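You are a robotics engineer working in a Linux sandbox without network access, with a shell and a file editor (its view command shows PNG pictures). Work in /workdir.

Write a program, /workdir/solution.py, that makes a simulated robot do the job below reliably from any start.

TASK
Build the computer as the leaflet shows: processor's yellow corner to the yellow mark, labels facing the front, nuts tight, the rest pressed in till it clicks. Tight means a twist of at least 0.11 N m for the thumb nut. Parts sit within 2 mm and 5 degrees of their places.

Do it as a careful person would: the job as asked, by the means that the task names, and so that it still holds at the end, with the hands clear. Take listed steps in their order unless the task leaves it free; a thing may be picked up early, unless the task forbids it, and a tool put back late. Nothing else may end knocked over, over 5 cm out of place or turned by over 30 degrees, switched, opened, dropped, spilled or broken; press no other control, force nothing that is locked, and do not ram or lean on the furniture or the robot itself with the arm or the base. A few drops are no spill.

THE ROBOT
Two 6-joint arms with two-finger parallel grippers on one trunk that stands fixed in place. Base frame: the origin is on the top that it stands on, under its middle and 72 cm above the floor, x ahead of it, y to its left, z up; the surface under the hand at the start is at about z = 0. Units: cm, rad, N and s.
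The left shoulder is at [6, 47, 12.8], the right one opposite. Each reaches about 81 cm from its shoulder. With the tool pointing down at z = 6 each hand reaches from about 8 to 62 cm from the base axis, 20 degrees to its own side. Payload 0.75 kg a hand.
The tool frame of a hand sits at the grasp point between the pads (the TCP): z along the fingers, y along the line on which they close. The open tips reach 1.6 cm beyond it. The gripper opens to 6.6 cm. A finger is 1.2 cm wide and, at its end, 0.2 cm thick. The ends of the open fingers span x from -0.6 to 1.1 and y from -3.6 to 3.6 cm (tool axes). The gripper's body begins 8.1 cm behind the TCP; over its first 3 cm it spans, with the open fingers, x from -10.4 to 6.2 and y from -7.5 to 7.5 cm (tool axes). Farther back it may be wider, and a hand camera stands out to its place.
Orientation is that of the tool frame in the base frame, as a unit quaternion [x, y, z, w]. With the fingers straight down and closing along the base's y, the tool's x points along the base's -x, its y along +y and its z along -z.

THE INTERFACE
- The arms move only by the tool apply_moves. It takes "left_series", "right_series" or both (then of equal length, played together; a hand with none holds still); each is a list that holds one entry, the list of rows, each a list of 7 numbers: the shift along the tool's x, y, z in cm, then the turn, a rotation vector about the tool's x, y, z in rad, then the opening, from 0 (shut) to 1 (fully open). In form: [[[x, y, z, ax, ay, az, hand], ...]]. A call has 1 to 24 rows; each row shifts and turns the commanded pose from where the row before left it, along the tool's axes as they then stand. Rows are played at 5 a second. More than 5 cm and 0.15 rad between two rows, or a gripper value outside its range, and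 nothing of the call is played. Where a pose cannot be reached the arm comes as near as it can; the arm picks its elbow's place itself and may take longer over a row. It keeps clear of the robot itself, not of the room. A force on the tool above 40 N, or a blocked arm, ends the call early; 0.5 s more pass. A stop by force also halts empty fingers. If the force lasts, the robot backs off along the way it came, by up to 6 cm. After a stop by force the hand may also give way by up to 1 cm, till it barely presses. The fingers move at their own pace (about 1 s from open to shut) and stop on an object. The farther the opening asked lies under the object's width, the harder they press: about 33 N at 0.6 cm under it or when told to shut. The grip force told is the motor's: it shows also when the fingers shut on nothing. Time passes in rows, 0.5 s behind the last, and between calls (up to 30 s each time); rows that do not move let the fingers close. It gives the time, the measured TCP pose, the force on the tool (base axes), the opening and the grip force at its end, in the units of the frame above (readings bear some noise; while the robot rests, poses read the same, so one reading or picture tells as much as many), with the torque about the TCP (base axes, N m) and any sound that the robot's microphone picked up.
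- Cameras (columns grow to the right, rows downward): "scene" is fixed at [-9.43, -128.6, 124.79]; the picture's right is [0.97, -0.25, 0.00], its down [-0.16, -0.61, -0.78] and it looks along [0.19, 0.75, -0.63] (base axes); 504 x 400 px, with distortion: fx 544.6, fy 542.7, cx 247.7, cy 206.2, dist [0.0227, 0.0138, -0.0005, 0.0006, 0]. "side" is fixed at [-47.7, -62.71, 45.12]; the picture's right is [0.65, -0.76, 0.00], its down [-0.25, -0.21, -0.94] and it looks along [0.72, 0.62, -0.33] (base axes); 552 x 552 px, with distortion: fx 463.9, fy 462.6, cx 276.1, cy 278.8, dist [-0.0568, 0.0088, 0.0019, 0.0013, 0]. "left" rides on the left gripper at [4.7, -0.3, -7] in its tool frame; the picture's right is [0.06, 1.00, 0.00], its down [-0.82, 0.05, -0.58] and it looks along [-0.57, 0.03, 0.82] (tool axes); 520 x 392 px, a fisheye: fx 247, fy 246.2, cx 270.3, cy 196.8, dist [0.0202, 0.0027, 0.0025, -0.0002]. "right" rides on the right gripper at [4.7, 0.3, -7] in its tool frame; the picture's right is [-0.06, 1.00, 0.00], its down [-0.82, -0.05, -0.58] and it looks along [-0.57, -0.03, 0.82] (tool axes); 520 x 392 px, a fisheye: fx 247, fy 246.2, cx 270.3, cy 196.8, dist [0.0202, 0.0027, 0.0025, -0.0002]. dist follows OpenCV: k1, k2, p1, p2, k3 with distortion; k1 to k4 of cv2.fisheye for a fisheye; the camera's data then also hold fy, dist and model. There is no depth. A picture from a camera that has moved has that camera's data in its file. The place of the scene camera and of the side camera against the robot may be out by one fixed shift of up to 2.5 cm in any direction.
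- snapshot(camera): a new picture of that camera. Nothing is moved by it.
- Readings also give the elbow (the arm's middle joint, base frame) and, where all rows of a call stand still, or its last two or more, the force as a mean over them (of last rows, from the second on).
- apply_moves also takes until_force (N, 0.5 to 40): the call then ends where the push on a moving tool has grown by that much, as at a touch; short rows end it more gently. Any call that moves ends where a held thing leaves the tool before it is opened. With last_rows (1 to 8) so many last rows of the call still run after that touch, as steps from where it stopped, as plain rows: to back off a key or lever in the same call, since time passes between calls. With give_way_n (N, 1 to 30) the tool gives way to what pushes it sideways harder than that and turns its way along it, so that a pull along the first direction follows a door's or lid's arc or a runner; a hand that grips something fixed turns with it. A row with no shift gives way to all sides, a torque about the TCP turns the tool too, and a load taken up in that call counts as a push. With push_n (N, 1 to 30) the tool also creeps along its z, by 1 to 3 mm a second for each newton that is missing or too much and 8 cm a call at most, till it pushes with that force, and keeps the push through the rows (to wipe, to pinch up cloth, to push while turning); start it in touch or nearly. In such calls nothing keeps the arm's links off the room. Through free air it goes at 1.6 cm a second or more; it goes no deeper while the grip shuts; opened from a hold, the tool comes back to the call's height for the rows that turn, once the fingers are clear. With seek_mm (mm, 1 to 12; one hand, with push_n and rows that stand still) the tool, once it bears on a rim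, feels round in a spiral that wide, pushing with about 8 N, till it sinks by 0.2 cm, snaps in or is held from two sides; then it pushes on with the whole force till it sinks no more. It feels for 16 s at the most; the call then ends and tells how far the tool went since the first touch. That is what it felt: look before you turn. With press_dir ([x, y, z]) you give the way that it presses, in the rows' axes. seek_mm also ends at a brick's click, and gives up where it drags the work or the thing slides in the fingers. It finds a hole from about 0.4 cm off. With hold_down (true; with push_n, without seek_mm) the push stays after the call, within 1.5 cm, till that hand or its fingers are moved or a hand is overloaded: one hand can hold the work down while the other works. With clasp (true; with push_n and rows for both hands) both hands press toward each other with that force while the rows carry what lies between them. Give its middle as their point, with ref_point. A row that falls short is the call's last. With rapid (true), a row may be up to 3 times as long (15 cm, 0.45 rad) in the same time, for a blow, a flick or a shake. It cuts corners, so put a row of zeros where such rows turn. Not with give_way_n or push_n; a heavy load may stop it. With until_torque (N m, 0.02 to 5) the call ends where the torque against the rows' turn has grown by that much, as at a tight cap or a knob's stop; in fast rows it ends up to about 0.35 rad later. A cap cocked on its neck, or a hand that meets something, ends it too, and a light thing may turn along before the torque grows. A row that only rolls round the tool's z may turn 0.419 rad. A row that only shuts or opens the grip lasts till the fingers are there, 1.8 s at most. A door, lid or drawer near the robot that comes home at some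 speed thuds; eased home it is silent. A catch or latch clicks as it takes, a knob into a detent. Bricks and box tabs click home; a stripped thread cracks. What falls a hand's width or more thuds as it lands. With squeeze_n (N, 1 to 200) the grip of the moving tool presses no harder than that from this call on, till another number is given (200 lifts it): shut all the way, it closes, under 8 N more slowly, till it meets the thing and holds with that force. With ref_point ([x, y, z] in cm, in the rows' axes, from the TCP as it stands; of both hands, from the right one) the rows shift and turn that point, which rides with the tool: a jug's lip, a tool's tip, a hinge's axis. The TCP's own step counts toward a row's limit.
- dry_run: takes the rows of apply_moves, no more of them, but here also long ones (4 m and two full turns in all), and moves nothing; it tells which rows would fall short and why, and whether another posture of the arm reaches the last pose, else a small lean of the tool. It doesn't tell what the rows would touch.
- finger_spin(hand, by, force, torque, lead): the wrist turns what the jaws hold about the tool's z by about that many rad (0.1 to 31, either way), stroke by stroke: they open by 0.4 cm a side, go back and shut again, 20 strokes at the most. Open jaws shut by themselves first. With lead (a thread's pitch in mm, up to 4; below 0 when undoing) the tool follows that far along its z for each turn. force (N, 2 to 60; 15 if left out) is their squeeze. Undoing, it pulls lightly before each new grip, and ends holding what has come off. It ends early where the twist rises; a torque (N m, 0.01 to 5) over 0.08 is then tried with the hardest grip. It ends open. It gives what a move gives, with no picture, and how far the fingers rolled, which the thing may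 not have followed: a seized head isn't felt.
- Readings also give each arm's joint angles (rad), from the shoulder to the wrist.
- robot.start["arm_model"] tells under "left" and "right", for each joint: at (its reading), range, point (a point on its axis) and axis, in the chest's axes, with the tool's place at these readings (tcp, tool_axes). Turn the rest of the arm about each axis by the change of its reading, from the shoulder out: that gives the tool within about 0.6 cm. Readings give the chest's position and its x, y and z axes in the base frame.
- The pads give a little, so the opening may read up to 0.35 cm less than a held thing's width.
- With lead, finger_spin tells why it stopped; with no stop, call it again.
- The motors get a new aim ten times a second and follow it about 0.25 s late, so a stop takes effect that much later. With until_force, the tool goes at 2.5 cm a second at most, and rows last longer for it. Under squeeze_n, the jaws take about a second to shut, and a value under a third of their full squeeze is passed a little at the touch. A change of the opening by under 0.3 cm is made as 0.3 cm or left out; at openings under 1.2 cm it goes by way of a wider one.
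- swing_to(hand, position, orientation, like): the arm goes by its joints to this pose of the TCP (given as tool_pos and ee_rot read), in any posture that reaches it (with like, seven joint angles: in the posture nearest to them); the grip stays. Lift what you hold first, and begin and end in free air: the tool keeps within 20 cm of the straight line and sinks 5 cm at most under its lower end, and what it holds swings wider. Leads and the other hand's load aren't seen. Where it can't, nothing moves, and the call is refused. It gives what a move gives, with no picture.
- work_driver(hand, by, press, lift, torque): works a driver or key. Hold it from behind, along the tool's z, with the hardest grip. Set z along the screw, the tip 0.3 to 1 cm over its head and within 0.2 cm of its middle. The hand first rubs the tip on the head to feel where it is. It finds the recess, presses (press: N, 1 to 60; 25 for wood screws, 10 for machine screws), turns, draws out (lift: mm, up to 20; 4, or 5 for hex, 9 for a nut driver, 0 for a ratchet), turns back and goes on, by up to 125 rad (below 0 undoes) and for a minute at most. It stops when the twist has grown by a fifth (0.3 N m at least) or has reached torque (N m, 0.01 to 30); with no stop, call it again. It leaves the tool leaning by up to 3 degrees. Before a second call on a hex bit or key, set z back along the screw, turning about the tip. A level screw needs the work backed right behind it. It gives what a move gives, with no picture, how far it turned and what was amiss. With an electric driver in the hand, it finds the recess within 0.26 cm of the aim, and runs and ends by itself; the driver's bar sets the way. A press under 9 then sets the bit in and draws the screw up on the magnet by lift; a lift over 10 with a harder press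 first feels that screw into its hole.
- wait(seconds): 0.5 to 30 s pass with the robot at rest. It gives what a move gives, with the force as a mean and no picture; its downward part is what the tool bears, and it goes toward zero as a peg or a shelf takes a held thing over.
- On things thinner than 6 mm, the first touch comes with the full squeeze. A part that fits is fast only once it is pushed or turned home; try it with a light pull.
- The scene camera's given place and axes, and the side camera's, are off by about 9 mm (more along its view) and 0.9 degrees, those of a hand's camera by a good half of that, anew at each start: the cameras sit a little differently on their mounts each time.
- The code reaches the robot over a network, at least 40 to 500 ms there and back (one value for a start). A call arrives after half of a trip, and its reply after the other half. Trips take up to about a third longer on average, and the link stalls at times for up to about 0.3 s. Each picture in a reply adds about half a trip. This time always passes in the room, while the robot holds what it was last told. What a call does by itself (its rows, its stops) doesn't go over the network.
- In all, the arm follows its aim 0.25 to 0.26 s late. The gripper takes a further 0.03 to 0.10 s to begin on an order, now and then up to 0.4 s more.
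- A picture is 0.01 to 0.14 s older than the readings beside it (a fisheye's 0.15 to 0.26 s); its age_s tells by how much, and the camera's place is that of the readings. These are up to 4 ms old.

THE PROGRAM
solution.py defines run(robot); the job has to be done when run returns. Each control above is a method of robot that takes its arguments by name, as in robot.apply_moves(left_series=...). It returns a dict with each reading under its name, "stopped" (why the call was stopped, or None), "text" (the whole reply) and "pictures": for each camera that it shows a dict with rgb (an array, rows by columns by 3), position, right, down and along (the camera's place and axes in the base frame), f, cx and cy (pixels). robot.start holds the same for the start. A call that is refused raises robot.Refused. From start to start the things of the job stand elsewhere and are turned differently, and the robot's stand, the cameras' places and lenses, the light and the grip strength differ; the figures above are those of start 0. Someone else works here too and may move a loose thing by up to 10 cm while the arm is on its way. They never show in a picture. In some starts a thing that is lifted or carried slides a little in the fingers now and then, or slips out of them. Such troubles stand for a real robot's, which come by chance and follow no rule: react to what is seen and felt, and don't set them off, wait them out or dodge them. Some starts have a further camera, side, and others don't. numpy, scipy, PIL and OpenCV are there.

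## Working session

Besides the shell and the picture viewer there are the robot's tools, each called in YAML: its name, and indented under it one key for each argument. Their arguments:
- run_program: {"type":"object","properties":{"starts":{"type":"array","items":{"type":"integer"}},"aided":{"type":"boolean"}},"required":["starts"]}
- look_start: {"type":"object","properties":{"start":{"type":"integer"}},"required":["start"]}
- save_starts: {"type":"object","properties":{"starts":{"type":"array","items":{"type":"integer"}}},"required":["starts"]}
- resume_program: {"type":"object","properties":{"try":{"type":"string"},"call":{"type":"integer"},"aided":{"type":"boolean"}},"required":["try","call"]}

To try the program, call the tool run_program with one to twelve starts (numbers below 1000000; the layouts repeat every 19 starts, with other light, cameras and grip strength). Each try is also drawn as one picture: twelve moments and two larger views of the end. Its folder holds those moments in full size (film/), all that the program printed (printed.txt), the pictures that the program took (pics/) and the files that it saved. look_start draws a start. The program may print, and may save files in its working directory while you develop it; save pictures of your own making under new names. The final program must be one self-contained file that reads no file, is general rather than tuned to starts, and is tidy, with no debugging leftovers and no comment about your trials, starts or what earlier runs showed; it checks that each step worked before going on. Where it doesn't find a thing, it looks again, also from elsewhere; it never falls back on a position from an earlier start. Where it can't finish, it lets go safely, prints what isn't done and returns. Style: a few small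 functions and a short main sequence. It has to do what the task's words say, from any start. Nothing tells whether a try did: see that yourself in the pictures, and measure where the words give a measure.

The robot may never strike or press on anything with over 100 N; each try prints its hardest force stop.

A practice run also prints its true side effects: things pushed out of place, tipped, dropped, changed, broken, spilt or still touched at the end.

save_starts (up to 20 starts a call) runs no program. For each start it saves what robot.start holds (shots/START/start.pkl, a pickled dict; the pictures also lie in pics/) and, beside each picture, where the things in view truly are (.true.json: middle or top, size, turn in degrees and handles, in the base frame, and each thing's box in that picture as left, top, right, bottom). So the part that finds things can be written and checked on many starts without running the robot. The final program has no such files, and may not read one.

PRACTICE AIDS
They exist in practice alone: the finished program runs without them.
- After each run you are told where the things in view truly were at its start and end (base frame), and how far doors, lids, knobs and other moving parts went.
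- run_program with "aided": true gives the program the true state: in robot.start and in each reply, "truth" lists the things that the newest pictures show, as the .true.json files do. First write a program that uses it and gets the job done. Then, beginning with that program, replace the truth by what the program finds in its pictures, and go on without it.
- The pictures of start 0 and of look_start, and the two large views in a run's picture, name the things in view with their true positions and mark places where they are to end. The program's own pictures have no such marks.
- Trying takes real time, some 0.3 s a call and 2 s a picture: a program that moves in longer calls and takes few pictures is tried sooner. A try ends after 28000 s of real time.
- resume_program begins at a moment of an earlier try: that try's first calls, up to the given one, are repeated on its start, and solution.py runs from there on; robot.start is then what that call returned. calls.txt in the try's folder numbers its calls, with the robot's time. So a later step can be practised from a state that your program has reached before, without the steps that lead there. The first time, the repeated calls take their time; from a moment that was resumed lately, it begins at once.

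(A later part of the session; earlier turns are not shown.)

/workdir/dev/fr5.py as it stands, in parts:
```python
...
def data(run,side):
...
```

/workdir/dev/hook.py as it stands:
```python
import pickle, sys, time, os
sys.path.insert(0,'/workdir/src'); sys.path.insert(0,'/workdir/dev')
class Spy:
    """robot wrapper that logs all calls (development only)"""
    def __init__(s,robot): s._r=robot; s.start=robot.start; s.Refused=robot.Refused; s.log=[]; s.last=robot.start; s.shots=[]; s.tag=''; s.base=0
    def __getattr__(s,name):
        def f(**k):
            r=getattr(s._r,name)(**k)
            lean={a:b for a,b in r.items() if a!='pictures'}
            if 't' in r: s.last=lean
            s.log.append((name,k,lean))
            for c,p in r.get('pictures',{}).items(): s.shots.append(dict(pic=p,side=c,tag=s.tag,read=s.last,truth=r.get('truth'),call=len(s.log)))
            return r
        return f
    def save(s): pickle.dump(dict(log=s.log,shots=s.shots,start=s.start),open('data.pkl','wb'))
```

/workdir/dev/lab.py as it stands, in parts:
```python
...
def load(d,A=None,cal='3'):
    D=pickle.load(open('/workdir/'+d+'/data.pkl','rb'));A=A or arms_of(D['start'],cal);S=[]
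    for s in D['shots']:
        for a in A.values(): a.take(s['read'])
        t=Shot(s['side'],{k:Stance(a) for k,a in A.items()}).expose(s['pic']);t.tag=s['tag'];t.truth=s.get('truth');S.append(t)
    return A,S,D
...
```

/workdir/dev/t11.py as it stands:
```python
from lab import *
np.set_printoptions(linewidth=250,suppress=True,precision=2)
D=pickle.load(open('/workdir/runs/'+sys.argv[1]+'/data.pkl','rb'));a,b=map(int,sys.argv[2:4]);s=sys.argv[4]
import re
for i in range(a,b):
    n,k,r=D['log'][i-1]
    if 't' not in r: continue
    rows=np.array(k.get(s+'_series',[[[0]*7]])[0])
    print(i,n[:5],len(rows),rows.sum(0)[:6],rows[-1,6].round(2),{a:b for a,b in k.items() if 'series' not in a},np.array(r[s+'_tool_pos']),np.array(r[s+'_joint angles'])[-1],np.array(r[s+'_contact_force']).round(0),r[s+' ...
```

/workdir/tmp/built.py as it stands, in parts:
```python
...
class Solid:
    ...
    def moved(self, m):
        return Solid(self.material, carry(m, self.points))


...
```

```bash
cd /workdir; grep -v "carrier\|refined\|merits" runs/042_start5/log.txt | cut -c1-260 | head -120
```

```text
beeper l 0.2 tilt 0 
    held 22 34 [-0.01  0.16  0.59] [ 2.36  0.01 -0.01]
    held 11 29 [0.   0.14 0.55] [ 1.61 -0.04  0.01]
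    held 13 30 [-0.    0.15  0.55] [ 1.62 -0.01  0.  ]
  lined 2 [ 0.02 -0.04  0.02] [ 0. -0. -0.]
@over0 131
    entered [-0.03  0.13  0.03]  0N [-0.02  0.1   0.02]    4N [0.03 0.06 0.01]    8N [ 0.03  0.06 -0.01]    12N [ 0.03  0.1  -0.06]  
@let0 139
  0N [-0.05  0.11  0.04]    4N [-0.04  0.09  0.04]    8N [-0.04  0.08  0.03]    12N [-0.04  0.08  0.03]    16N [-0.04  0.07  0.02]    20N [-0.04  0.08  0.02]    24N [-0.04  0.07  0.01]    28N [-0.03  0.07  0.02]    32N [-0.02  0.07  0.02]  
!! the beeper was not found [None, None]
@trouble0 273
!! the beeper was not found [None, None]
@trouble0b 416
!! the beeper was not found [None, None]
@trouble0c 559
!! the beeper was not found [None, None]
@trouble0d 700
!! the beeper was not found [None, None]
@trouble0e 841
!! the beeper was not found [None, None]
@trouble0f 986
!! the beeper was not found [None, None]
@trouble0g 1127
!! the beeper was not found [None, None]
@trouble0h 1270
!! the beeper was not found [None, None]
@trouble0i 1409
!! the beeper was not found [None, None]
@trouble0j 1563
!! the beeper was not found [None, None]
@trouble0k 1710
!! the beeper was not found [None, None]
@trouble0l 1852
!! the beeper was not found [None, None]
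@trouble0m 1999
@end0 1999
!! no way to hold the coin cell [None, None]
@trouble1 2007
!! no way to hold the coin cell [None, None]
@trouble1b 2013
!! no way to hold the coin cell [None, None]
@trouble1c 2020
!! no way to hold the coin cell [None, None]
@trouble1d 2026
!! no way to hold the coin cell [None, None]
@trouble1e 2032
!! no way to hold the coin cell [None, None]
@trouble1f 2038
!! no way to hold the coin cell [None, None]
@trouble1g 2044
!! no way to hold the coin cell [None, None]
@trouble1h 2051
!! no way to hold the coin cell [None, None]
@trouble1i 2058
!! no way to hold the coin cell [None, None]
@trouble1j 2065
!! no way to hold the coin cell [None, None]
@trouble1k 2073
!! no way to hold the coin cell [None, None]
@trouble1l 2080
!! no way to hold the coin cell [None, None]
@trouble1m 2086
!! no way to hold the coin cell [None, None]
@trouble1n 2092
@end1 2092
processor r 0.3 tilt 10 
    held 158 185 [-0.    0.07  0.26] [-0.16  0.02  0.09]
  lined 2 [-0.   -0.01 -0.09] [ 0.1 -0.1  0. ]
@over2 2136
    entered [-0.04 -0.02 -0.02]  0N [ 0.06  0.09 -0.03]    4N [ 0.05  0.08 -0.04]  
@let2 2142
  seen [0.06 0.05 0.97]
@in2 2151
heat sink r 0.6 tilt 10 
    held 281 358 [0.   0.18 1.43] [-1.21 -0.37  0.03]
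  lined 1 [-0.    0.02  0.07] [0.2 0.  0.1]
@over3 2187
    entered [-0.1  -0.17  0.56]  0N [-0.02 -0.02  0.58]  
@let3 2192
  seen [ 0.07 -0.    2.22]
@in3 2200
thumb nut r 0.2 tilt 10 
    held 28 36 [0.   0.17 2.82] [0.16 0.05 0.02]
  lined 2 [-0.04  0.06  0.07] [ 0.2 -0.1  0. ]
@over4 2253
    entered [0.09 0.29 0.88]  0N [-0.01  0.01  0.84]  
!! the thumb nut did not go in [None, None]
@trouble4 2257
    held 51 59 [0.   0.18 2.74] [ 4.91 -0.12  0.03]
thumb nut r 0.1 tilt 10 
  lined 5 [-0.01  0.03 -0.15] [ 0.3 -0.1 -0.1]
@over4b 2308
    entered [ 0.02 -0.04  0.54]  0N [ 0.02 -0.03  0.54]  
@let4 2313
    0 2.8 0.17    1 2.8 0.73    2 2.8 -0.07    3 2.8 0.18    4 2.8 0.12    5 2.8 -0.58    6 1.7 -0.27!! the thumb nut was missed [None, None]
@trouble4b 2401
!! the thumb nut was missed [None, None]
@trouble4c 2425
    blocked [0.65 0.63] [0.06 0.07 0.63] None
!! the left hand was held up [None, None]
@trouble4d 2442
    moved [ 0.98 -0.04  0.05  0.    0.    0.01] 0.7
!! the thumb nut was not found [None, None]
@trouble4e 2566
!! the thumb nut was not found [None, None]
@trouble4f 2705
!! the right arm was stopped: stopped in row 13 (right hand): the force on the tool passed its limit at 40 N (the readings are from after the stop); the commanded pose is now the measured one [None, 'stopped in row 13 (right hand): the force on the tool passed
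@trouble4g 2796
!! the thumb nut was not found [None, None]
@trouble4h 2931
!! the thumb nut was not found [None, None]
@trouble4i 3075
!! no way to hold the thumb nut [None, None]
@trouble4j 3175
!! no way to hold the thumb nut [None, None]
@trouble4k 3181
!! the thumb nut could not be made out [None, None]
@trouble4l 3274
!! the right arm was stopped: stopped in row 17 (right hand): the force on the tool passed its limit at 40 N (the readings are from after the stop); the commanded pose is now the measured one [None, 'stopped in row 17 (right hand): the force on the tool passed
@trouble4m 3376
```

```bash
cd /workdir; grep -v "carrier\|refined\|merits" runs/042_start6/log.txt | cut -c1-220 | grep -n -A45 "^processor" | head -90
```

```text
63:processor r 0.0 tilt 0 
64-    held 163 191 [0.   0.04 0.19] [-0.46  0.01 -0.04]
65-  lined 1 [-0.02 -0.01 -0.02] [ 0.2 -0.1 -0. ]
66-@over2 333
67-    entered [-0.01  0.02  0.09]  0N [-0.01 -0.03 -0.05]    0N [-0.02 -0.02 -0.06]    4N [-0.02 -0.02 -0.07]  
68-@let2 340
69-  seen [0.03 0.05 0.36]
70-@in2 348
71-heat sink r 0.9 tilt 10 
72-    slid? False 53 167 168 178 [-0.02 -0.29  0.15 -0.1   0.01 -0.  ]
73-    held 168 178 [-0.    0.16  1.6 ] [12.02  0.03 -0.27]
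74-    slid? False 28 264 76 237 [-0.02 -0.27 -0.11 -0.17  0.    0.  ]
75-    slid? True 76 237 164 208 [ 0.   -0.54  0.08 -0.28  0.   -0.  ]
76-    blocked [0.7  0.4  0.34] [-0.59  0.41  0.34] None
77-    held 178 370 [-0.03  0.52  1.82] [45.76 -0.64 -0.49]
78-    blocked [0.61 0.33 0.2  0.2 ] [-0.64  0.49  0.2 ] None
79-    blocked [0.39 0.27 0.21] [-0.7   0.42  0.21] None
80-    held 202 398 [-0.02  0.53  1.81] [45.74 -0.48 -0.49]
81-  lined 5 [-2.16  1.36  0.35] [0.3 1.7 1.2]
82-@over3 423
83-    entered [-0.43  0.27  1.72]  0N [-0.38  0.21  1.68]  
84-!! the heat sink did not go in [None, None]
85-@trouble3 428
86-    held 257 366 [-0.03  0.41  1.9 ] [49.54 -0.59 -0.25]
87-heat sink r 0.1 tilt 10 
88-!! no free way for the right arm [None, None]
89-@trouble3b 437
90-!! no place for the right hand to go [None, None]
91-@trouble3c 438
92-!! no free way for the right arm [None, None]
93-@trouble3d 439
94-!! no place for the right hand to go [None, None]
95-@trouble3e 439
96-!! no place for the right hand to go [None, None]
97-@trouble3f 439
98-!! no place for the right hand to go [None, None]
99-@trouble3g 439
100-!! no free way for the right arm [None, None]
101-@trouble3h 439
102-!! no place for the right hand to go [None, None]
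103-@trouble3i 439
104-!! no place for the right hand to go [None, None]
105-@trouble3j 439
106-!! no place for the right hand to go [None, None]
107-@trouble3k 439
108-!! no free way for the right arm [None, None]
```

```bash
cd /workdir/dev; cat > t13.py <<'E'
from lab import *
np.set_printoptions(linewidth=250,suppress=True,precision=3)
import collections
G=collections.defaultdict(list)
for run in ['041_start14','041_start5','042_start5','042_start6','040_start3']:
    L=pickle.load(open('/workdir/runs/'+run+'/data.pkl','rb'))['log'];prev=None;moved={}
    for n,k,r in L:
        if 't' not in r: continue
        for s in('left','right'):
            if prev is None: continue
            d=np.array(r[s+'_tool_pos'])-prev[s+'_tool_pos'];j3=r[s+'_joint angles'][3]
            rows=np.array(k[s+'_series'][0]) if s+'_series' in k else None
            tag=None
            if rows is not None and len(rows)==3 and np.abs(rows[1:,:6]).max()<1e-9 and r[s+'_grip_width']>prev[s+'_grip_width']+.2 and prev[s+'_grip_force']<5: tag='ease'
            if n=='wait' and moved.get(s): tag='wait'
            if rows is not None and np.abs(rows[:,:5]).max()<1e-9 and rows[:,5].sum()<-3: tag='rollback'
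            if tag: G[tag,int(j3>.8)+int(j3>1.1)].append(np.r_[np.hypot(*d[:2]),d[2]])
            moved[s]=rows is not None and len(rows)>1 and np.abs(rows[:,:3]).sum()>.05
        prev=r
for k in sorted(G): a=np.array(G[k]);print(k,len(a),'rms',np.sqrt((a**2).mean(0)),'max',np.abs(a).max(0),'mean z',a[:,1].mean().round(3))
E
python t13.py; python t11.py 042_start5 2313 2372 left | cut -c1-200
```

```text
('ease', 0) 4 rms [0.646 0.151] max [1.283 0.25 ] mean z 0.12
('ease', 1) 5 rms [0.101 0.092] max [0.202 0.18 ] mean z 0.062
('ease', 2) 55 rms [0.206 0.085] max [1.157 0.31 ] mean z -0.001
('rollback', 0) 8 rms [1.09  0.492] max [3.073 1.02 ] mean z -0.141
('rollback', 2) 17 rms [0.057 0.045] max [0.086 0.09 ] mean z 0.005
('wait', 0) 46 rms [0.037 0.014] max [0.206 0.04 ] mean z -0.0
('wait', 1) 137 rms [0.019 0.017] max [0.063 0.09 ] mean z 0.006
('wait', 2) 1513 rms [0.022 0.02 ] max [0.117 0.14 ] mean z 0.003
2313 apply 1 [0 0 0 0 0 0] 0 {} [42.88  6.9   9.57] -1.812 [ 1. -0.  1.] -0.02 6.61 
2314 apply 15 [ 22.59 -17.19 -21.56  -0.38   0.7   -1.22] 1.0 {} [27.23 40.01 24.02] -0.56 [ 7. -3.  3.] -0.01 6.61 
2315 apply 1 [0 0 0 0 0 0] 0 {} [27.17 40.05 23.97] -0.56 [ 6. -3.  2.] -0.01 6.61 
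2316 apply 1 [0 0 0 0 0 0] 0 {} [27.16 40.06 23.97] -0.56 [ 5. -3.  2.] -0.02 6.61 
2317 apply 1 [0 0 0 0 0 0] 0 {} [27.14 40.07 23.96] -0.56 [ 5. -3.  3.] -0.06 6.61 
2318 wait 1 [0 0 0 0 0 0] 0 {'seconds': 0.5} [27.14 40.07 23.96] -0.56 [ 4. -2.  2.] -0.02 6.61 
2320 apply 1 [0 0 0 0 0 0] 0 {} [27.12 40.09 23.96] -0.56 [ 5. -1.  0.] -0.04 6.61 
2321 apply 1 [0 0 0 0 0 0] 0 {} [27.11 40.08 23.97] -0.56 [ 3. -3.  2.] -0.03 6.61 
2322 apply 1 [0 0 0 0 0 0] 0 {} [27.1  40.09 23.97] -0.56 [ 3. -2.  0.] -0.03 6.61 
2323 apply 1 [0 0 0 0 0 0] 0 {} [27.1  40.09 23.97] -0.56 [ 3. -1.  1.] -0.01 6.61 
2324 apply 1 [0 0 0 0 0 0] 0 {} [27.09 40.1  23.97] -0.56 [ 4. -2.  0.] 0.01 6.61 
2325 apply 1 [0 0 0 0 0 0] 0 {} [27.09 40.1  23.97] -0.56 [ 2. -2.  1.] 0.02 6.61 
2326 apply 1 [0 0 0 0 0 0] 0 {} [27.09 40.11 23.97] -0.56 [ 3. -1.  0.] -0.04 6.61 
2327 apply 1 [0 0 0 0 0 0] 0 {} [27.08 40.11 23.97] -0.56 [ 2. -2.  0.] 0.01 6.61 
2328 apply 1 [0 0 0 0 0 0] 0 {} [27.08 40.11 23.98] -0.557 [ 3. -0. -1.] -0.02 6.61 
2329 apply 1 [0 0 0 0 0 0] 0 {} [27.07 40.12 23.98] -0.557 [ 2. -3. -1.] -0.01 6.61 
2330 apply 1 [0 0 0 0 0 0] 0 {'squeeze_n': 22} [27.06 40.12 23.98] -0.557 [ 2. -0. -0.] -0.02 6.61 
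2331 apply 1 [0 0 0 0 0 0] 0 {} [27.06 40.12 23.99] -0.557 [ 2. -1. -0.] -0.07 6.61 
2332 apply 1 [0 0 0 0 0 0] 0 {'until_torque': 0.08} [27.03 40.14 24.01] -0.557 [ 1. -0. -0.] 0.0 6.61 
2333 apply 1 [0 0 0 0 0 0] 0 {} [27.03 40.14 24.01] -0.557 [ 1. -1. -0.] -0.01 6.61 
2334 apply 1 [0 0 0 0 0 0] 0 {} [27.02 40.14 24.01] -0.557 [ 1.  0. -1.] -0.04 6.61 
2335 apply 1 [0 0 0 0 0 0] 0 {} [27.01 40.14 24.02] -0.557 [ 1. -0.  0.] -0.04 6.61 
2336 apply 1 [0 0 0 0 0 0] 0 {} [27.01 40.15 24.02] -0.557 [ 1. -1.  0.] -0.02 6.61 
2337 apply 1 [0 0 0 0 0 0] 0 {} [27.01 40.15 24.02] -0.557 [ 1. -0.  0.] 0.0 6.61 
2338 apply 1 [0 0 0 0 0 0] 0 {} [27.01 40.15 24.02] -0.557 [ 2. -0. -0.] -0.03 6.61 
2339 apply 1 [0 0 0 0 0 0] 0 {} [27.01 40.15 24.03] -0.557 [-0.  0.  0.] -0.05 6.61 
2340 apply 1 [0 0 0 0 0 0] 0 {} [27.   40.15 24.03] -0.557 [ 1. -0.  0.] -0.02 6.61 
2341 apply 1 [0 0 0 0 0 0] 0 {} [27.   40.15 24.03] -0.557 [-0. -1.  1.] -0.05 6.61 
2342 apply 1 [0 0 0 0 0 0] 0 {} [27.   40.15 24.03] -0.557 [ 1. -0. -0.] -0.01 6.61 
2343 apply 1 [0 0 0 0 0 0] 0 {'squeeze_n': 22} [27.   40.15 24.03] -0.557 [ 0. -1. -0.] -0.03 6.61 
2344 apply 1 [0 0 0 0 0 0] 0 {} [27.   40.15 24.03] -0.557 [ 2. -1. -0.] -0.03 6.61 
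2345 apply 1 [0 0 0 0 0 0] 0 {'until_torque': 0.08} [26.99 40.16 24.04] -0.557 [ 1. -0. -0.] -0.04 6.61 
2346 apply 1 [0 0 0 0 0 0] 0 {} [26.99 40.16 24.04] -0.557 [ 0. -0.  0.] 0.01 6.61 
2347 apply 1 [0 0 0 0 0 0] 0 {} [26.99 40.16 24.04] -0.557 [ 0. -1. -0.] -0.06 6.61 
2348 apply 1 [0 0 0 0 0 0] 0 {} [26.99 40.16 24.04] -0.557 [ 1. -0. -0.] -0.01 6.61 
2349 apply 1 [0 0 0 0 0 0] 0 {} [26.99 40.16 24.04] -0.555 [-0. -0. -0.] -0.01 6.61 
2350 apply 1 [0 0 0 0 0 0] 0 {} [26.99 40.16 24.04] -0.555 [ 0. -0.  0.] -0.01 6.61 
2351 apply 1 [0 0 0 0 0 0] 0 {'squeeze_n': 22} [26.99 40.16 24.05] -0.555 [ 1.  0. -1.] -0.02 6.61 
2352 apply 1 [0 0 0 0 0 0] 0 {} [26.99 40.16 24.05] -0.555 [ 0. -1. -0.] -0.02 6.61 
2353 apply 1 [0 0 0 0 0 0] 0 {'until_torque': 0.08} [26.98 40.16 24.05] -0.555 [ 1. -0. -0.] 0.0 6.61 
2354 apply 1 [0 0 0 0 0 0] 0 {} [26.98 40.16 24.05] -0.555 [ 0. -0.  1.] -0.01 6.61 
2355 apply 1 [0 0 0 0 0 0] 0 {} [26.98 40.16 24.05] -0.555 [ 1.  0. -0.] -0.01 6.61 
2356 apply 1 [0 0 0 0 0 0] 0 {} [26.98 40.16 24.05] -0.555 [-0. -0. -0.] 0.02 6.61 
2357 apply 1 [0 0 0 0 0 0] 0 {} [26.98 40.16 24.05] -0.555 [-0. -0.  1.] -0.02 6.61 
2358 apply 1 [0 0 0 0 0 0] 0 {'squeeze_n': 22} [26.98 40.16 24.05] -0.555 [-1. -0. -1.] 0.01 6.61 
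2359 apply 1 [0 0 0 0 0 0] 0 {} [26.98 40.16 24.05] -0.555 [ 1.  0. -0.] 0.03 6.61 
2360 apply 1 [0 0 0 0 0 0] 0 {'until_torque': 0.08} [26.98 40.16 24.05] -0.555 [-0. -1.  0.] 0.01 6.61 
2361 apply 1 [0 0 0 0 0 0] 0 {} [26.98 40.16 24.05] -0.555 [ 1. -0.  0.] 0.0 6.61 
2362 apply 1 [0 0 0 0 0 0] 0 {} [26.98 40.16 24.06] -0.555 [-0.  0.  0.] -0.01 6.61 
2363 apply 1 [0 0 0 0 0 0] 0 {} [26.98 40.16 24.06] -0.555 [-0.  1. -0.] 0.0 6.61 
2364 apply 1 [0 0 0 0 0 0] 0 {} [26.98 40.16 24.06] -0.555 [ 0. -1.  0.] -0.04 6.61 
2365 apply 1 [0 0 0 0 0 0] 0 {} [26.98 40.16 24.06] -0.555 [0. 0. 0.] 0.01 6.61 
2366 apply 1 [0 0 0 0 0 0] 0 {'squeeze_n': 22} [26.98 40.16 24.06] -0.555 [ 1. -1. -1.] -0.02 6.61 
2367 apply 1 [0 0 0 0 0 0] 0 {} [26.98 40.16 24.06] -0.555 [-0.  0.  1.] -0.04 6.61 
2368 apply 1 [0 0 0 0 0 0] 0 {'until_torque': 0.08} [26.98 40.17 24.06] -0.555 [-0. -0.  0.] -0.02 6.61 
2369 apply 1 [0 0 0 0 0 0] 0 {} [26.98 40.16 24.06] -0.555 [-0.  0. -0.] -0.04 6.61 
2370 apply 1 [0 0 0 0 0 0] 0 {} [26.98 40.17 24.06] -0.555 [ 0. -0. -1.] 0.0 6.61 
2371 apply 1 [0 0 0 0 0 0] 0 {} [26.98 40.17 24.06] -0.555 [-1.  0.  0.] -0.01 6.61 
```

```bash
cd /workdir/dev; python t11.py 042_start5 2318 2402 right | cut -c1-170; python - <<'E'
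import pickle
L=pickle.load(open('/workdir/runs/042_start5/data.pkl','rb'))['log']
for i in (2329,2330,2331,2332,2333,2334,2335,2336): print(i+1,L[i][2]['right_joint angles'])
E
```

```text
2318 wait 1 [0 0 0 0 0 0] 0 {'seconds': 0.5} [38.44  1.5  11.2 ] -0.11 [-10. -15.  -3.] 0.03 6.55 
2320 apply 3 [-0.01 -0.03 -0.01 -0.   -0.    0.  ] 0.41 {} [38.49  1.56 11.19] -0.11 [-2. -4.  1.] 0.0 2.66 
2321 apply 7 [ 0.    0.    0.    0.    0.   -2.74] 0.41 {} [38.43  1.43 10.25] -2.848 [-4. -5. -5.] 0.01 2.66 
2322 apply 2 [-0.4   0.11  1.33  0.    0.   -0.  ] 0.41 {} [38.22  1.1   8.4 ] -2.852 [16. 26.  2.] -0.01 2.66 
2323 apply 2 [ 0.22  0.04 -0.9   0.01  0.01  0.01] 0.41 {} [38.2   1.15  8.95] -2.845 [ 2.  3. -6.] 0.01 2.66 
2324 apply 2 [ 0.    0.04  0.84 -0.   -0.02 -0.01] 0.41 {} [38.26  1.25  9.85] -2.852 [-12. -18.  -4.] 0.01 2.66 
2325 apply 2 [-0.19  0.11  0.83 -0.01 -0.01  0.01] 0.41 {} [38.27  1.24  9.34] -2.845 [1. 3. 2.] -0.01 2.66 
2326 apply 3 [-0.04 -0.15 -0.42  0.    0.01  0.  ] 0.41 {} [38.29  1.17  9.28] -2.845 [ 8. 11.  4.] -0.05 2.66 
2327 apply 1 [ 0.    0.    0.    0.    0.   -0.01] 0.41 {} [38.28  1.16  9.26] -2.85 [4. 6. 2.] -0.01 2.66 
2328 apply 3 [-0.17  0.01  0.66  0.    0.01 -0.  ] 0.41 {} [38.17  0.99  7.58] -2.85 [15. 24.  2.] -0.05 2.66 
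2329 apply 2 [ 0.18 -0.08 -0.43  0.01  0.01  0.  ] 0.41 {} [38.21  1.18  7.96] -2.85 [14. 24.  3.] -0.04 2.66 
2330 apply 3 [-0.08 -0.03  0.41 -0.   -0.01 -0.  ] 0.0 {'squeeze_n': 22} [38.28  1.19  8.27] -2.852 [12. 20.  7.] 0.02 1.68 
2331 apply 2 [-0.11  0.07  0.4  -0.   -0.01  0.  ] 0.0 {} [38.28  1.19  8.27] -2.852 [ 6. 10.  4.] -0.02 1.68 
2332 apply 15 [0.  0.  0.  0.  0.  5.7] 0.0 {'until_torque': 0.08} [38.27  1.16  8.18] 2.841 [13. 18.  5.] 0.0 1.68 
2333 apply 2 [ 0.01  0.03 -0.35 -0.    0.   -0.  ] 0.0 {} [38.26  1.15  8.19] 2.843 [ -8. -11.  -3.] 0.02 1.68 
2334 apply 3 [ 0.07  0.01 -0.07  0.    0.   -0.  ] 0.41 {} [38.26  1.13  8.16] 2.843 [11. 17.  2.] 0.02 2.66 
2335 apply 15 [ 0.   0.   0.   0.   0.  -5.7] 0.41 {} [38.29  1.14  8.45] -2.848 [-0. -2. -1.] 0.0 2.66 
2336 apply 2 [-0.19 -0.21  0.99 -0.01 -0.02 -0.01] 0.41 {} [38.19  1.23  7.98] -2.855 [-6. -9.  0.] -0.03 2.66 
2337 apply 2 [ 0.16  0.35 -0.76  0.01  0.02  0.01] 0.41 {} [38.26  1.3   8.03] -2.847 [6. 9. 1.] -0.02 2.66 
2338 apply 2 [-0.13  0.09  0.07  0.   -0.   -0.01] 0.41 {} [38.2   1.08  7.23] -2.847 [15. 25.  1.] -0.01 2.66 
2339 apply 2 [ 0.12 -0.03 -0.72  0.01  0.   -0.  ] 0.41 {} [38.21  1.02  7.94] -2.859 [ 9. 14. -1.] -0.02 2.66 
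2340 apply 2 [-0.28 -0.28  0.42 -0.01 -0.01 -0.  ] 0.41 {} [38.05  1.03  7.52] -2.855 [16. 25.  2.] 0.03 2.66 
2341 apply 2 [ 0.07  0.03  0.74 -0.01 -0.01  0.  ] 0.41 {} [38.13  1.01  7.71] -2.847 [ -8. -13.  -4.] -0.01 2.66 
2342 apply 2 [ 0.18 -0.04 -0.24 -0.    0.   -0.01] 0.41 {} [38.26  1.17  8.34] -2.852 [-13. -21.  -4.] 0.03 2.66 
2343 apply 3 [ 0.18  0.13 -0.53  0.    0.01  0.  ] 0.0 {'squeeze_n': 22} [38.42  1.31  8.85] -2.852 [-0.  1.  3.] -0.03 1.65 
2344 apply 2 [ 0.17  0.01 -0.05  0.    0.02 -0.  ] 0.0 {} [38.42  1.3   8.86] -2.852 [ 9. 14. 11.] -0.01 1.65 
2345 apply 15 [0.  0.  0.  0.  0.  5.7] 0.0 {'until_torque': 0.08} [38.28  1.18  8.7 ] 2.838 [-16. -23.  -4.] -0.01 1.68 
2346 apply 2 [-0.16 -0.09 -0.27  0.   -0.   -0.01] 0.0 {} [38.27  1.18  8.7 ] 2.841 [-15. -23.  -8.] 0.04 1.68 
2347 apply 3 [ 0.07  0.08 -0.18 -0.    0.    0.  ] 0.41 {} [38.32  1.28  8.9 ] 2.841 [-6. -8. -3.] 0.01 2.66 
2348 apply 15 [ 0.    0.    0.    0.    0.   -5.69] 0.41 {} [38.43  1.22  8.9 ] -2.845 [ -7. -12.  -4.] 0.02 2.66 
2349 apply 3 [-0.46 -0.14  1.67 -0.01 -0.03 -0.01] 0.41 {} [38.35  1.1   8.06] -2.85 [1. 1. 3.] -0.04 2.66 
2350 apply 2 [ 0.16 -0.18 -0.17  0.    0.    0.  ] 0.41 {} [38.22  1.15  7.91] -2.854 [-5. -8. -1.] -0.01 2.66 
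2351 apply 3 [ 0.04  0.16 -0.4   0.    0.    0.  ] 0.0 {'squeeze_n': 22} [38.22  1.14  7.91] -2.854 [14. 20.  7.] -0.02 1.68 
2352 apply 2 [-0.22  0.05  0.59 -0.   -0.01 -0.  ] 0.0 {} [38.21  1.13  7.91] -2.854 [-12. -18.   1.] 0.01 1.68 
2353 apply 15 [0.  0.  0.  0.  0.  5.7] 0.0 {'until_torque': 0.08} [38.24  1.13  7.83] 2.845 [ 7. 11.  8.] 0.02 1.68 
2354 apply 2 [ 0.06  0.05 -0.14 -0.    0.   -0.  ] 0.0 {} [38.24  1.13  7.83] 2.847 [4. 7. 4.] 0.0 1.68 
2355 apply 3 [ 0.08  0.09 -0.38 -0.    0.01  0.  ] 0.41 {} [38.29  1.16  8.36] 2.847 [-6. -8. -0.] -0.04 2.66 
2356 apply 15 [ 0.   0.   0.   0.   0.  -5.7] 0.41 {} [38.33  1.17  7.94] -2.841 [6. 6. 0.] 0.02 2.66 
2357 apply 2 [-0.17 -0.02  0.21  0.   -0.01 -0.  ] 0.41 {} [38.26  1.2   7.91] -2.85 [1. 1. 0.] 0.03 2.66 
2358 apply 3 [ 0.17  0.01 -0.31  0.    0.01  0.  ] 0.0 {'squeeze_n': 22} [38.22  1.15  8.1 ] -2.848 [6. 9. 4.] -0.01 1.68 
2359 apply 2 [-0.17  0.03  0.39 -0.   -0.01  0.  ] 0.0 {} [38.22  1.15  8.1 ] -2.85 [11. 17. 10.] -0.03 1.68 
2360 apply 15 [0.  0.  0.  0.  0.  5.7] 0.0 {'until_torque': 0.08} [38.26  1.11  8.02] 2.84 [-3. -6.  0.] -0.02 1.68 
2361 apply 2 [ 0.01  0.08 -0.34 -0.    0.01 -0.01] 0.0 {} [38.27  1.12  8.01] 2.843 [ 8. 13.  5.] -0.01 1.68 
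2362 apply 3 [ 0.04  0.02  0.18  0.   -0.    0.  ] 0.41 {} [38.3   1.1   8.01] 2.843 [-2. -5.  0.] -0.04 2.66 
2363 apply 15 [ 0.    0.    0.    0.    0.   -5.69] 0.41 {} [38.29  1.04  7.64] -2.845 [ 9. 13.  3.] -0.01 2.66 
2364 apply 2 [ 0.18 -0.26 -0.65 -0.    0.01 -0.01] 0.41 {} [38.35  1.38  8.31] -2.848 [ 9. 13.  3.] -0.05 2.66 
2365 apply 2 [-0.26  0.07  0.52 -0.01 -0.01 -0.  ] 0.41 {} [38.22  1.22  7.77] -2.85 [-3. -4. -3.] 0.03 2.66 
2366 apply 3 [ 0.14  0.07 -0.06  0.    0.    0.  ] 0.0 {'squeeze_n': 22} [38.27  1.19  7.99] -2.848 [11. 17.  9.] 0.04 1.68 
2367 apply 2 [-0.1   0.07  0.34 -0.   -0.01  0.  ] 0.0 {} [38.26  1.18  7.99] -2.848 [10. 16. 10.] 0.03 1.68 
2368 apply 15 [0.  0.  0.  0.  0.  5.7] 0.0 {'until_torque': 0.08} [38.25  1.17  7.9 ] 2.843 [ -9. -14.  -1.] 0.07 1.68 
2369 apply 2 [ 0.03  0.02 -0.13 -0.    0.   -0.  ] 0.0 {} [38.25  1.17  7.9 ] 2.845 [11. 20.  7.] -0.06 1.68 
2370 apply 3 [ 0.06  0.06 -0.26 -0.    0.01  0.  ] 0.41 {} [38.23  1.15  7.94] 2.845 [ -7. -11.  -3.] 0.04 2.66 
2371 apply 15 [ 0.   0.   0.   0.   0.  -5.7] 0.41 {} [38.19  0.98  7.66] -2.843 [-0. -0. -2.] -0.01 2.66 
2372 apply 2 [-0.   -0.02  0.56  0.   -0.01  0.  ] 0.41 {} [38.24  1.09  7.97] -2.845 [-13. -21.  -4.] -0.02 2.66 
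2373 apply 2 [ 0.09 -0.    0.26  0.01 -0.   -0.  ] 0.41 {} [38.41  1.15  7.63] -2.857 [-14. -20.  -3.] 0.0 2.66 
2374 apply 2 [-0.06 -0.31 -1.04  0.    0.02  0.  ] 0.41 {} [38.19  1.28  7.44] -2.854 [ 5.  7. -3.] 0.0 2.66 
2375 apply 2 [-0.06  0.25 -0.27 -0.   -0.    0.  ] 0.41 {} [38.17  1.2   7.43] -2.847 [17. 25.  2.] 0.04 2.66 
2376 apply 2 [ 0.28  0.02 -0.64  0.    0.01 -0.01] 0.41 {} [38.23  1.32  8.13] -2.855 [16. 25.  1.] -0.05 2.66 
2377 apply 2 [-0.44  0.29  1.74 -0.01 -0.04  0.01] 0.41 {} [38.39  1.05  7.65] -2.848 [-13. -21.  -3.] 0.02 2.66 
2378 apply 2 [-0.01 -0.33 -0.74  0.01  0.02 -0.01] 0.41 {} [38.3   1.07  7.11] -2.848 [14. 21.  1.] -0.05 2.66 
2379 apply 3 [-0.04  0.15  0.61 -0.   -0.01  0.01] 0.0 {'squeeze_n': 22} [38.23  1.15  7.13] -2.848 [ 5.  6. -0.] 0.0 1.68 
2380 apply 2 [ 0.11 -0.11 -0.55 -0.    0.   -0.  ] 0.0 {} [38.13  1.04  7.11] -2.847 [-15. -25. -13.] 0.0 1.68 
2381 apply 15 [0.  0.  0.  0.  0.  5.7] 0.0 {'until_torque': 0.08} [38.09  0.99  7.12] 2.843 [14. 21.  3.] -0.05 1.68 
2382 apply 2 [-0.01  0.   -0.23 -0.    0.   -0.01] 0.0 {} [38.09  0.99  7.12] 2.845 [15. 25.  1.] -0.04 1.68 
2383 apply 3 [-0.23 -0.08  0.71  0.   -0.02  0.  ] 0.41 {} [38.33  0.87  7.11] 2.845 [13. 20.  3.] -0.02 2.66 
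2384 apply 15 [ 0.    0.    0.    0.    0.   -5.69] 0.41 {} [38.33  0.88  7.13] -2.841 [5. 7. 0.] -0.01 2.66 
2385 apply 2 [ 0.38 -0.19 -1.19  0.01  0.03 -0.  ] 0.41 {} [38.27  1.14  7.62] -2.852 [13. 20.  0.] -0.02 2.66 
2386 apply 3 [-0.13  0.14  0.6  -0.   -0.01  0.  ] 0.0 {'squeeze_n': 22} [38.3   1.1   7.42] -2.85 [12. 18.  0.] -0.01 1.51 
2387 apply 2 [ 0.02  0.04  0.08 -0.   -0.    0.  ] 0.0 {} [38.3   1.09  7.42] -2.85 [-1. -2. -1.] -0.01 1.51 
2388 apply 15 [0.  0.  0.  0.  0.  5.7] 0.0 {'until_torque': 0.08} [37.68  1.4   7.37] 1.716 [-2. -3.  0.] -0.14 1.46 stopped in row 14 (right hand): the torque grew by t
2389 apply 2 [ 0.05  0.46 -1.9  -0.04  0.01  0.  ] 0.0 {} [37.68  1.4   7.38] 1.705 [ -3.  -5. -12.] -0.14 1.46 
2390 apply 3 [-0.05 -0.11  0.28  0.01 -0.   -0.  ] 0.41 {} [37.93  1.57  7.83] 1.691 [ 2.  2. -3.] 0.03 2.66 
2391 apply 12 [ 0.    0.    0.    0.    0.   -4.56] 0.41 {} [40.47 -0.16  8.48] -2.864 [ -5. -17.  -6.] -0.08 2.58 
2392 apply 4 [-0.39  0.4   0.8  -0.01 -0.02  0.01] 0.41 {} [40.31 -0.18  8.54] -2.866 [ 2. -6.  1.] -0.05 2.6 
2393 apply 4 [-1.06 -2.34  0.77  0.01 -0.02 -0.02] 0.41 {} [40.02 -0.18  8.26] -2.838 [12. -0.  6.] -0.05 2.55 
2394 apply 4 [-0.7  -2.18  0.36  0.01 -0.01 -0.05] 0.41 {} [33.59  3.4   7.27] -2.854 [-12. -21.  -3.] -0.03 2.66 
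2395 apply 6 [ 1.67  4.76 -0.21 -0.02  0.02  0.09] 0.41 {} [38.12  1.2   7.6 ] -2.848 [-13. -19.  -4.] 0.04 2.66 
2396 apply 2 [-0.11 -0.16 -0.97 -0.    0.02 -0.01] 0.41 {} [38.1   1.21  7.76] -2.852 [ 5.  8. -2.] -0.02 2.66 
2397 apply 2 [-0.11  0.21  0.11 -0.    0.    0.  ] 0.41 {} [38.02  1.03  7.11] -2.852 [16. 24.  1.] -0.02 2.66 
2398 apply 2 [ 0.1   0.09 -0.53  0.01  0.01  0.01] 0.41 {} [38.06  1.03  7.62] -2.848 [ 9. 15. -0.] 0.0 2.66 
2399 apply 3 [-0.1  -0.1   0.39 -0.   -0.01 -0.01] 0.0 {'squeeze_n': 200} [38.07  1.    7.67] -2.848 [-3. -3. -4.] 0.05 0.0 
2400 apply 3 [-0.03 -0.03  0.12 -0.   -0.   -0.  ] 0.41 {'squeeze_n': 200} [38.06  0.95  7.65] -2.854 [-1. -2. -4.] 0.0 2.69 
2401 apply 4 [ 0.26  0.09 -3.   -0.   -0.01  0.  ] 0.41 {} [38.12  0.98 11.5 ] -2.855 [-13. -20.  -5.] 0.02 2.69 
2330 [0.993, 0.871, 0.0, 0.681, -0.038, 1.527, -2.852]
2331 [0.993, 0.869, 0.0, 0.682, -0.038, 1.527, -2.852]
2332 [0.993, 0.866, 0.0, 0.689, -0.037, 1.522, 2.841]
2333 [0.993, 0.866, 0.0, 0.691, -0.037, 1.522, 2.843]
2334 [0.993, 0.866, 0.0, 0.691, -0.038, 1.524, 2.843]
2335 [0.993, 0.866, 0.0, 0.684, -0.038, 1.529, -2.848]
2336 [0.997, 0.885, 0.0, 0.661, -0.044, 1.545, -2.855]
2337 [0.997, 0.885, 0.0, 0.661, -0.044, 1.541, -2.847]
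```

```bash
cd /workdir; cat solution.py; cut -c1-400 runs/043_start0/printed.txt | head -40
```

```text
import sys; sys.path.insert(0,'/workdir/dev')
from ex import *
def run(robot):
    r=Spy(robot);L,arm=Arm(r,'left'),Arm(r,'right')
    L.follow(L.swept(L.joints,L.ik(park(L))))
    q0=np.array([.995,.80,.69,-.04,1.56,0])
    arm.follow(arm.swept(arm.joints,q0));print(arm.tool[:3,3])
    def show(t):
        J=np.array(arm.reply['right_joint angles'])[[0,1,3,4,5,6]]
        print(t,'cmd',((arm.aim-a0)*1e3).round()[[1,2,4]],'q',((J-J0)*1e3).round()[[1,2,4]],'j5lag',round((arm.aim[4]-J[4])*1e3))
    def step(d,zeros=1,wig=0):
        a=arm.aim+np.array([0,d[0],d[1],0,d[2],0])*1e-3
        way=[arm.aim,a+np.r_[0,0,0,0,0,wig]]+[a]*(zeros+(wig>0))
        arm.aim=a;arm.play(arm.rows(way))
    arm.roll(.5);arm.roll(0,rest=3)
    a0=arm.aim.copy();J0=np.array(arm.reply['right_joint angles'])[[0,1,3,4,5,6]];show('start')
    for wig in(0,.03):
        for name,d in(('null',(-4,8,-4)),('j5',(0,0,4)),('j3',(0,6,0)),('j2',(6,0,0))):
            for s in(1,1,1,1,-1,-1,-1,-1):
                step(np.array(d)*s,1,wig);show(f'{name} w{wig}')
            step((0,0,0),8);show('rest')
[37.43  0.88 12.16]
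start cmd [0. 0. 0.] q [0. 0. 0.] j5lag -2
null w0 cmd [-4.  8. -4.] q [0. 0. 0.] j5lag -6
null w0 cmd [-8. 16. -8.] q [ 0.  7. -6.] j5lag -4
null w0 cmd [-12.  24. -12.] q [  0.  19. -11.] j5lag -3
null w0 cmd [-16.  32. -16.] q [  0.  19. -11.] j5lag -7
null w0 cmd [-12.  24. -12.] q [ 0. 18. -9.] j5lag -5
null w0 cmd [-8. 16. -8.] q [ 0. 18. -9.] j5lag -1
null w0 cmd [-4.  8. -4.] q [ 0.  9. -6.] j5lag 0
null w0 cmd [0. 0. 0.] q [ 0.  0. -4.] j5lag 2
rest cmd [0. 0. 0.] q [ 0.  0. -2.] j5lag 0
j5 w0 cmd [0. 0. 4.] q [ 0. -2. -2.] j5lag 4
j5 w0 cmd [0. 0. 8.] q [ 3. -9. 12.] j5lag -6
j5 w0 cmd [ 0.  0. 12.] q [ 3. -9. 12.] j5lag -2
j5 w0 cmd [ 0.  0. 16.] q [ 3. -3. 17.] j5lag -3
j5 w0 cmd [ 0.  0. 12.] q [5. 4. 8.] j5lag 2
j5 w0 cmd [0. 0. 8.] q [  5. -10.  15.] j5lag -9
j5 w0 cmd [0. 0. 4.] q [ 5.  5. -2.] j5lag 4
j5 w0 cmd [0. 0. 0.] q [ 5. -7.  3.] j5lag -5
rest cmd [0. 0. 0.] q [ 5. -9.  3.] j5lag -5
j3 w0 cmd [0. 6. 0.] q [ 5.  0. -4.] j5lag 2
j3 w0 cmd [ 0. 12.  0.] q [7. 0. 7.] j5lag -9
j3 w0 cmd [ 0. 18.  0.] q [7. 2. 3.] j5lag -5
j3 w0 cmd [ 0. 24.  0.] q [12.  5.  7.] j5lag -9
j3 w0 cmd [ 0. 18.  0.] q [14.  0.  5.] j5lag -7
j3 w0 cmd [ 0. 12.  0.] q [14. -3.  8.] j5lag -10
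j3 w0 cmd [0. 6. 0.] q [ 14. -17.  15.] j5lag -17
j3 w0 cmd [0. 0. 0.] q [ 14. -17.  12.] j5lag -14
rest cmd [0. 0. 0.] q [ 14. -19.  12.] j5lag -14
j2 w0 cmd [6. 0. 0.] q [14. -5.  0.] j5lag -2
j2 w0 cmd [12.  0.  0.] q [14. -3. -2.] j5lag 0
j2 w0 cmd [18.  0.  0.] q [ 22. -12.   8.] j5lag -10
j2 w0 cmd [24.  0.  0.] q [ 29. -12.   8.] j5lag -10
j2 w0 cmd [18.  0.  0.] q [ 31. -23.  14.] j5lag -16
j2 w0 cmd [12.  0.  0.] q [ 31. -24.  14.] j5lag -16
j2 w0 cmd [6. 0. 0.] q [31. -5.  0.] j5lag -2
j2 w0 cmd [0. 0. 0.] q [31. -9.  5.] j5lag -7
rest cmd [0. 0. 0.] q [ 29. -10.   3.] j5lag -5
null w0.03 cmd [-4.  8. -4.] q [29. -5.  3.] j5lag -9
null w0.03 cmd [-8. 16. -8.] q [28. -3.  0.] j5lag -10
```

```bash
cd /workdir; sed -n 1,22p runs/042_start5/log.txt | cut -c1-200; grep -n -A14 "@trouble4d" runs/042_start5/log.txt | cut -c1-200; sed -n 1,62p runs/042_start6/log.txt | cut -c1-120 | head -30; cat dev/lab.py | head -50
```

```text
    merits [-23, 21, 29]
    refined ['43/44', '31/44']
beeper l 0.2 tilt 0 
    refined ['43/44', '29/44', '42/43']
    held 22 34 [-0.01  0.16  0.59] [ 2.36  0.01 -0.01]
    carrier board 592 0.76
    held 11 29 [0.   0.14 0.55] [ 1.61 -0.04  0.01]
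    held 13 30 [-0.    0.15  0.55] [ 1.62 -0.01  0.  ]
  lined 2 [ 0.02 -0.04  0.02] [ 0. -0. -0.]
@over0 131
    entered [-0.03  0.13  0.03]  0N [-0.02  0.1   0.02]    4N [0.03 0.06 0.01]    8N [ 0.03  0.06 -0.01]    12N [ 0.03  0.1  -0.06]  
@let0 139
  0N [-0.05  0.11  0.04]    4N [-0.04  0.09  0.04]    8N [-0.04  0.08  0.03]    12N [-0.04  0.08  0.03]    16N [-0.04  0.07  0.02]    20N [-0.04  0.08  0.02]    24N [-0.04  0.07  0.01]    28N [-0.03  
    refined ['25/28', '14/35']
    merits [-1, -1, -1]
    carrier board 814 0.86
    carrier tray 1 0.0
    carrier rack 146 0.97
    carrier board 2390 0.82
    carrier tray 413 0.93
    carrier rack 430 0.87
    carrier board 1795 0.8
271:@trouble4d 2442
272-    refined ['0/19', '3/28']
273-    merits [-15, -6, -4]
274-    carrier board 1804 0.27
275-    moved [ 0.98 -0.04  0.05  0.    0.    0.01] 0.7
276-    carrier tray 75 0.88
277-    carrier rack 145 0.7
278-    carrier board 2201 0.82
279-    carrier tray 447 0.9
280-    carrier rack 383 0.93
281-    carrier board 1507 0.83
282-    carrier tray 493 0.94
283-    carrier rack 404 0.95
284-!! the thumb nut was not found [None, None]
285-@trouble4e 2566
    merits [6, 16, -2]
    refined ['34/42', '25/27']
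!! no way to hold the beeper [None, None]
@trouble0 91
    merits [27, 22, -20]
    refined ['28/29', '31/43']
!! no way to hold the beeper [None, None]
@trouble0b 98
    merits [19, 17, -3]
    refined ['34/44', '26/28']
!! no way to hold the beeper [None, None]
@trouble0c 105
    merits [11, -2, -10]
    refined ['29/30', '21/36']
!! no way to hold the beeper [None, None]
@trouble0d 111
    merits [15, 15, -7]
    refined ['34/44', '24/31']
!! no way to hold the beeper [None, None]
@trouble0e 117
    merits [20, 24, -22]
    refined ['35/38', '32/34']
!! no way to hold the beeper [None, None]
@trouble0f 123
    merits [18, 28, -9]
    refined ['33/34', '32/36']
!! no way to hold the beeper [None, None]
@trouble0g 129
    merits [27, 36, -11]
    refined ['20/21', '33/39']
"""offline tools: load logged shots as Shot objects, overlays, geometry refinement"""
import sys;sys.path.insert(0,'/workdir/dev')
from hook import *
from space import *
import os
CAL3=dict(left=([-0.82,-0.05,-0.13,2.7,0.42,0.],[0.24,-0.07,0.28,*np.radians([0.24,0.34,-0.16])]),right=([-1.17,0.14,-0.39,1.08,2.39,-0.71],[0.2,-0.07,-0.18,*np.radians([-0.28,0.94,-1.14])]))
def arms_of(start,cal=None):
    class F: pass
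    F.start=start;A={s:Arm(F,s) for s in('left','right')}
    if cal=='3':
        if os.path.exists('/workdir/dev/cal3.pkl'):
            c=pickle.load(open('/workdir/dev/cal3.pkl','rb'))
            for s,a in A.items(): a.offset.value,a.mount,a.mount_error.value,a.footing.value=(list(c[s])+[np.zeros(6)])[:4]
        else:
            for s,a in A.items(): a.offset.value=np.radians(CAL3[s][0])*a.signs;a.mount_error.value=np.array(CAL3[s][1])
    return A
def load(d,A=None,cal='3'):
    D=pickle.load(open('/workdir/'+d+'/data.pkl','rb'));A=A or arms_of(D['start'],cal);S=[]
    for s in D['shots']:
        for a in A.values(): a.take(s['read'])
        t=Shot(s['side'],{k:Stance(a) for k,a in A.items()}).expose(s['pic']);t.tag=s['tag'];t.truth=s.get('truth');S.append(t)
    return A,S,D
def tile(ims,cols,f='/workdir/tmp/m.png'):
    h=max(i.shape[0] for i in ims);w=max(i.shape[1] for i in ims);m=np.zeros((h*-(-len(ims)//cols),w*cols,3),np.uint8)
    for k,i in enumerate(ims): m[k//cols*h:k//cols*h+i.shape[0],k%cols*w:k%cols*w+i.shape[1]]=i
    cv2.imwrite(f,m[...,::-1])
def view(shot,target,half,bodies=(),n=380,gamma=.6,wire=True,outlines=(),others=()):
    """upright pinhole close-up with the model's visible edges"""
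    C=shot.camera()[0];target=np.array(target,float);d=target-C[:3,3];r=np.linalg.norm(d);d/=r;u=unit(np.cross(d,Z+[1e-3,0,0]));v=np.cross(d,u)
    i,j=np.meshgrid(*[np.linspace(-half,half,n)]*2);P=target+i[...,None]*u+j[...,None]*v
    im=cv2.remap(shot.rgb,shot.lens.project(carry(inv(C),P)),None,cv2.INTER_CUBIC);im=np.ascontiguousarray((255*(np.clip(im,0,255)/255.)**gamma).astype(np.uint8))
    def dots(W,col,rad=0):
        q=W-C[:3,3];ok=q@d>.1;q=q[ok];xy=(np.c_[q@u,q@v]*r/(q@d)[:,None]+half)/(2*half)*(n-1)
        for x,y in np.round(xy).astype(int):
            if 0<=x<n and 0<=y<n: cv2.circle(im,(int(x),int(y)),rad,col,-1)
    if wire:
        placed=[(b.shape,b.place(shot)[0]) for b in [*bodies,*others] if getattr(b,'base',0) is not None]
        for b in bodies:
            if getattr(b,'base',0) is None: continue
            W=[]
            for s in b.shape.solids:
                for (p,q),nn in s.edges:
                    if nn[0]@nn[1]<.9: W.append(np.linspace(p,q,int(np.linalg.norm(p-q)/(half*2/n*5))+2))
            W=carry(b.place(shot)[0],np.concatenate(W));q=W-C[:3,3];far=np.linalg.norm(q,axis=1)
            dots(W[trace(placed,C[:3,3],q/far[:,None])[0]>far-.03],(255,0,255))
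    for o in outlines:
        if o.shot is shot:
            f=o.measure(3);p,a=o.in_camera();ok=np.isfinite(f)
            dots(carry(C,p[~ok]),(255,0,0),1);dots(carry(C,(p+a*f[:,None]*np.linalg.norm(p,axis=1)[:,None]/shot.lens.focus)[ok]),(0,255,255),1)
    cv2.putText(im,f"az{np.degrees(np.arctan2(-d[1],-d[0])):.0f} el{np.degrees(np.arcsin(-d[2])):.0f} r{r:.0f}",(2,12),0,.45,(255,255,0),1);return im
```

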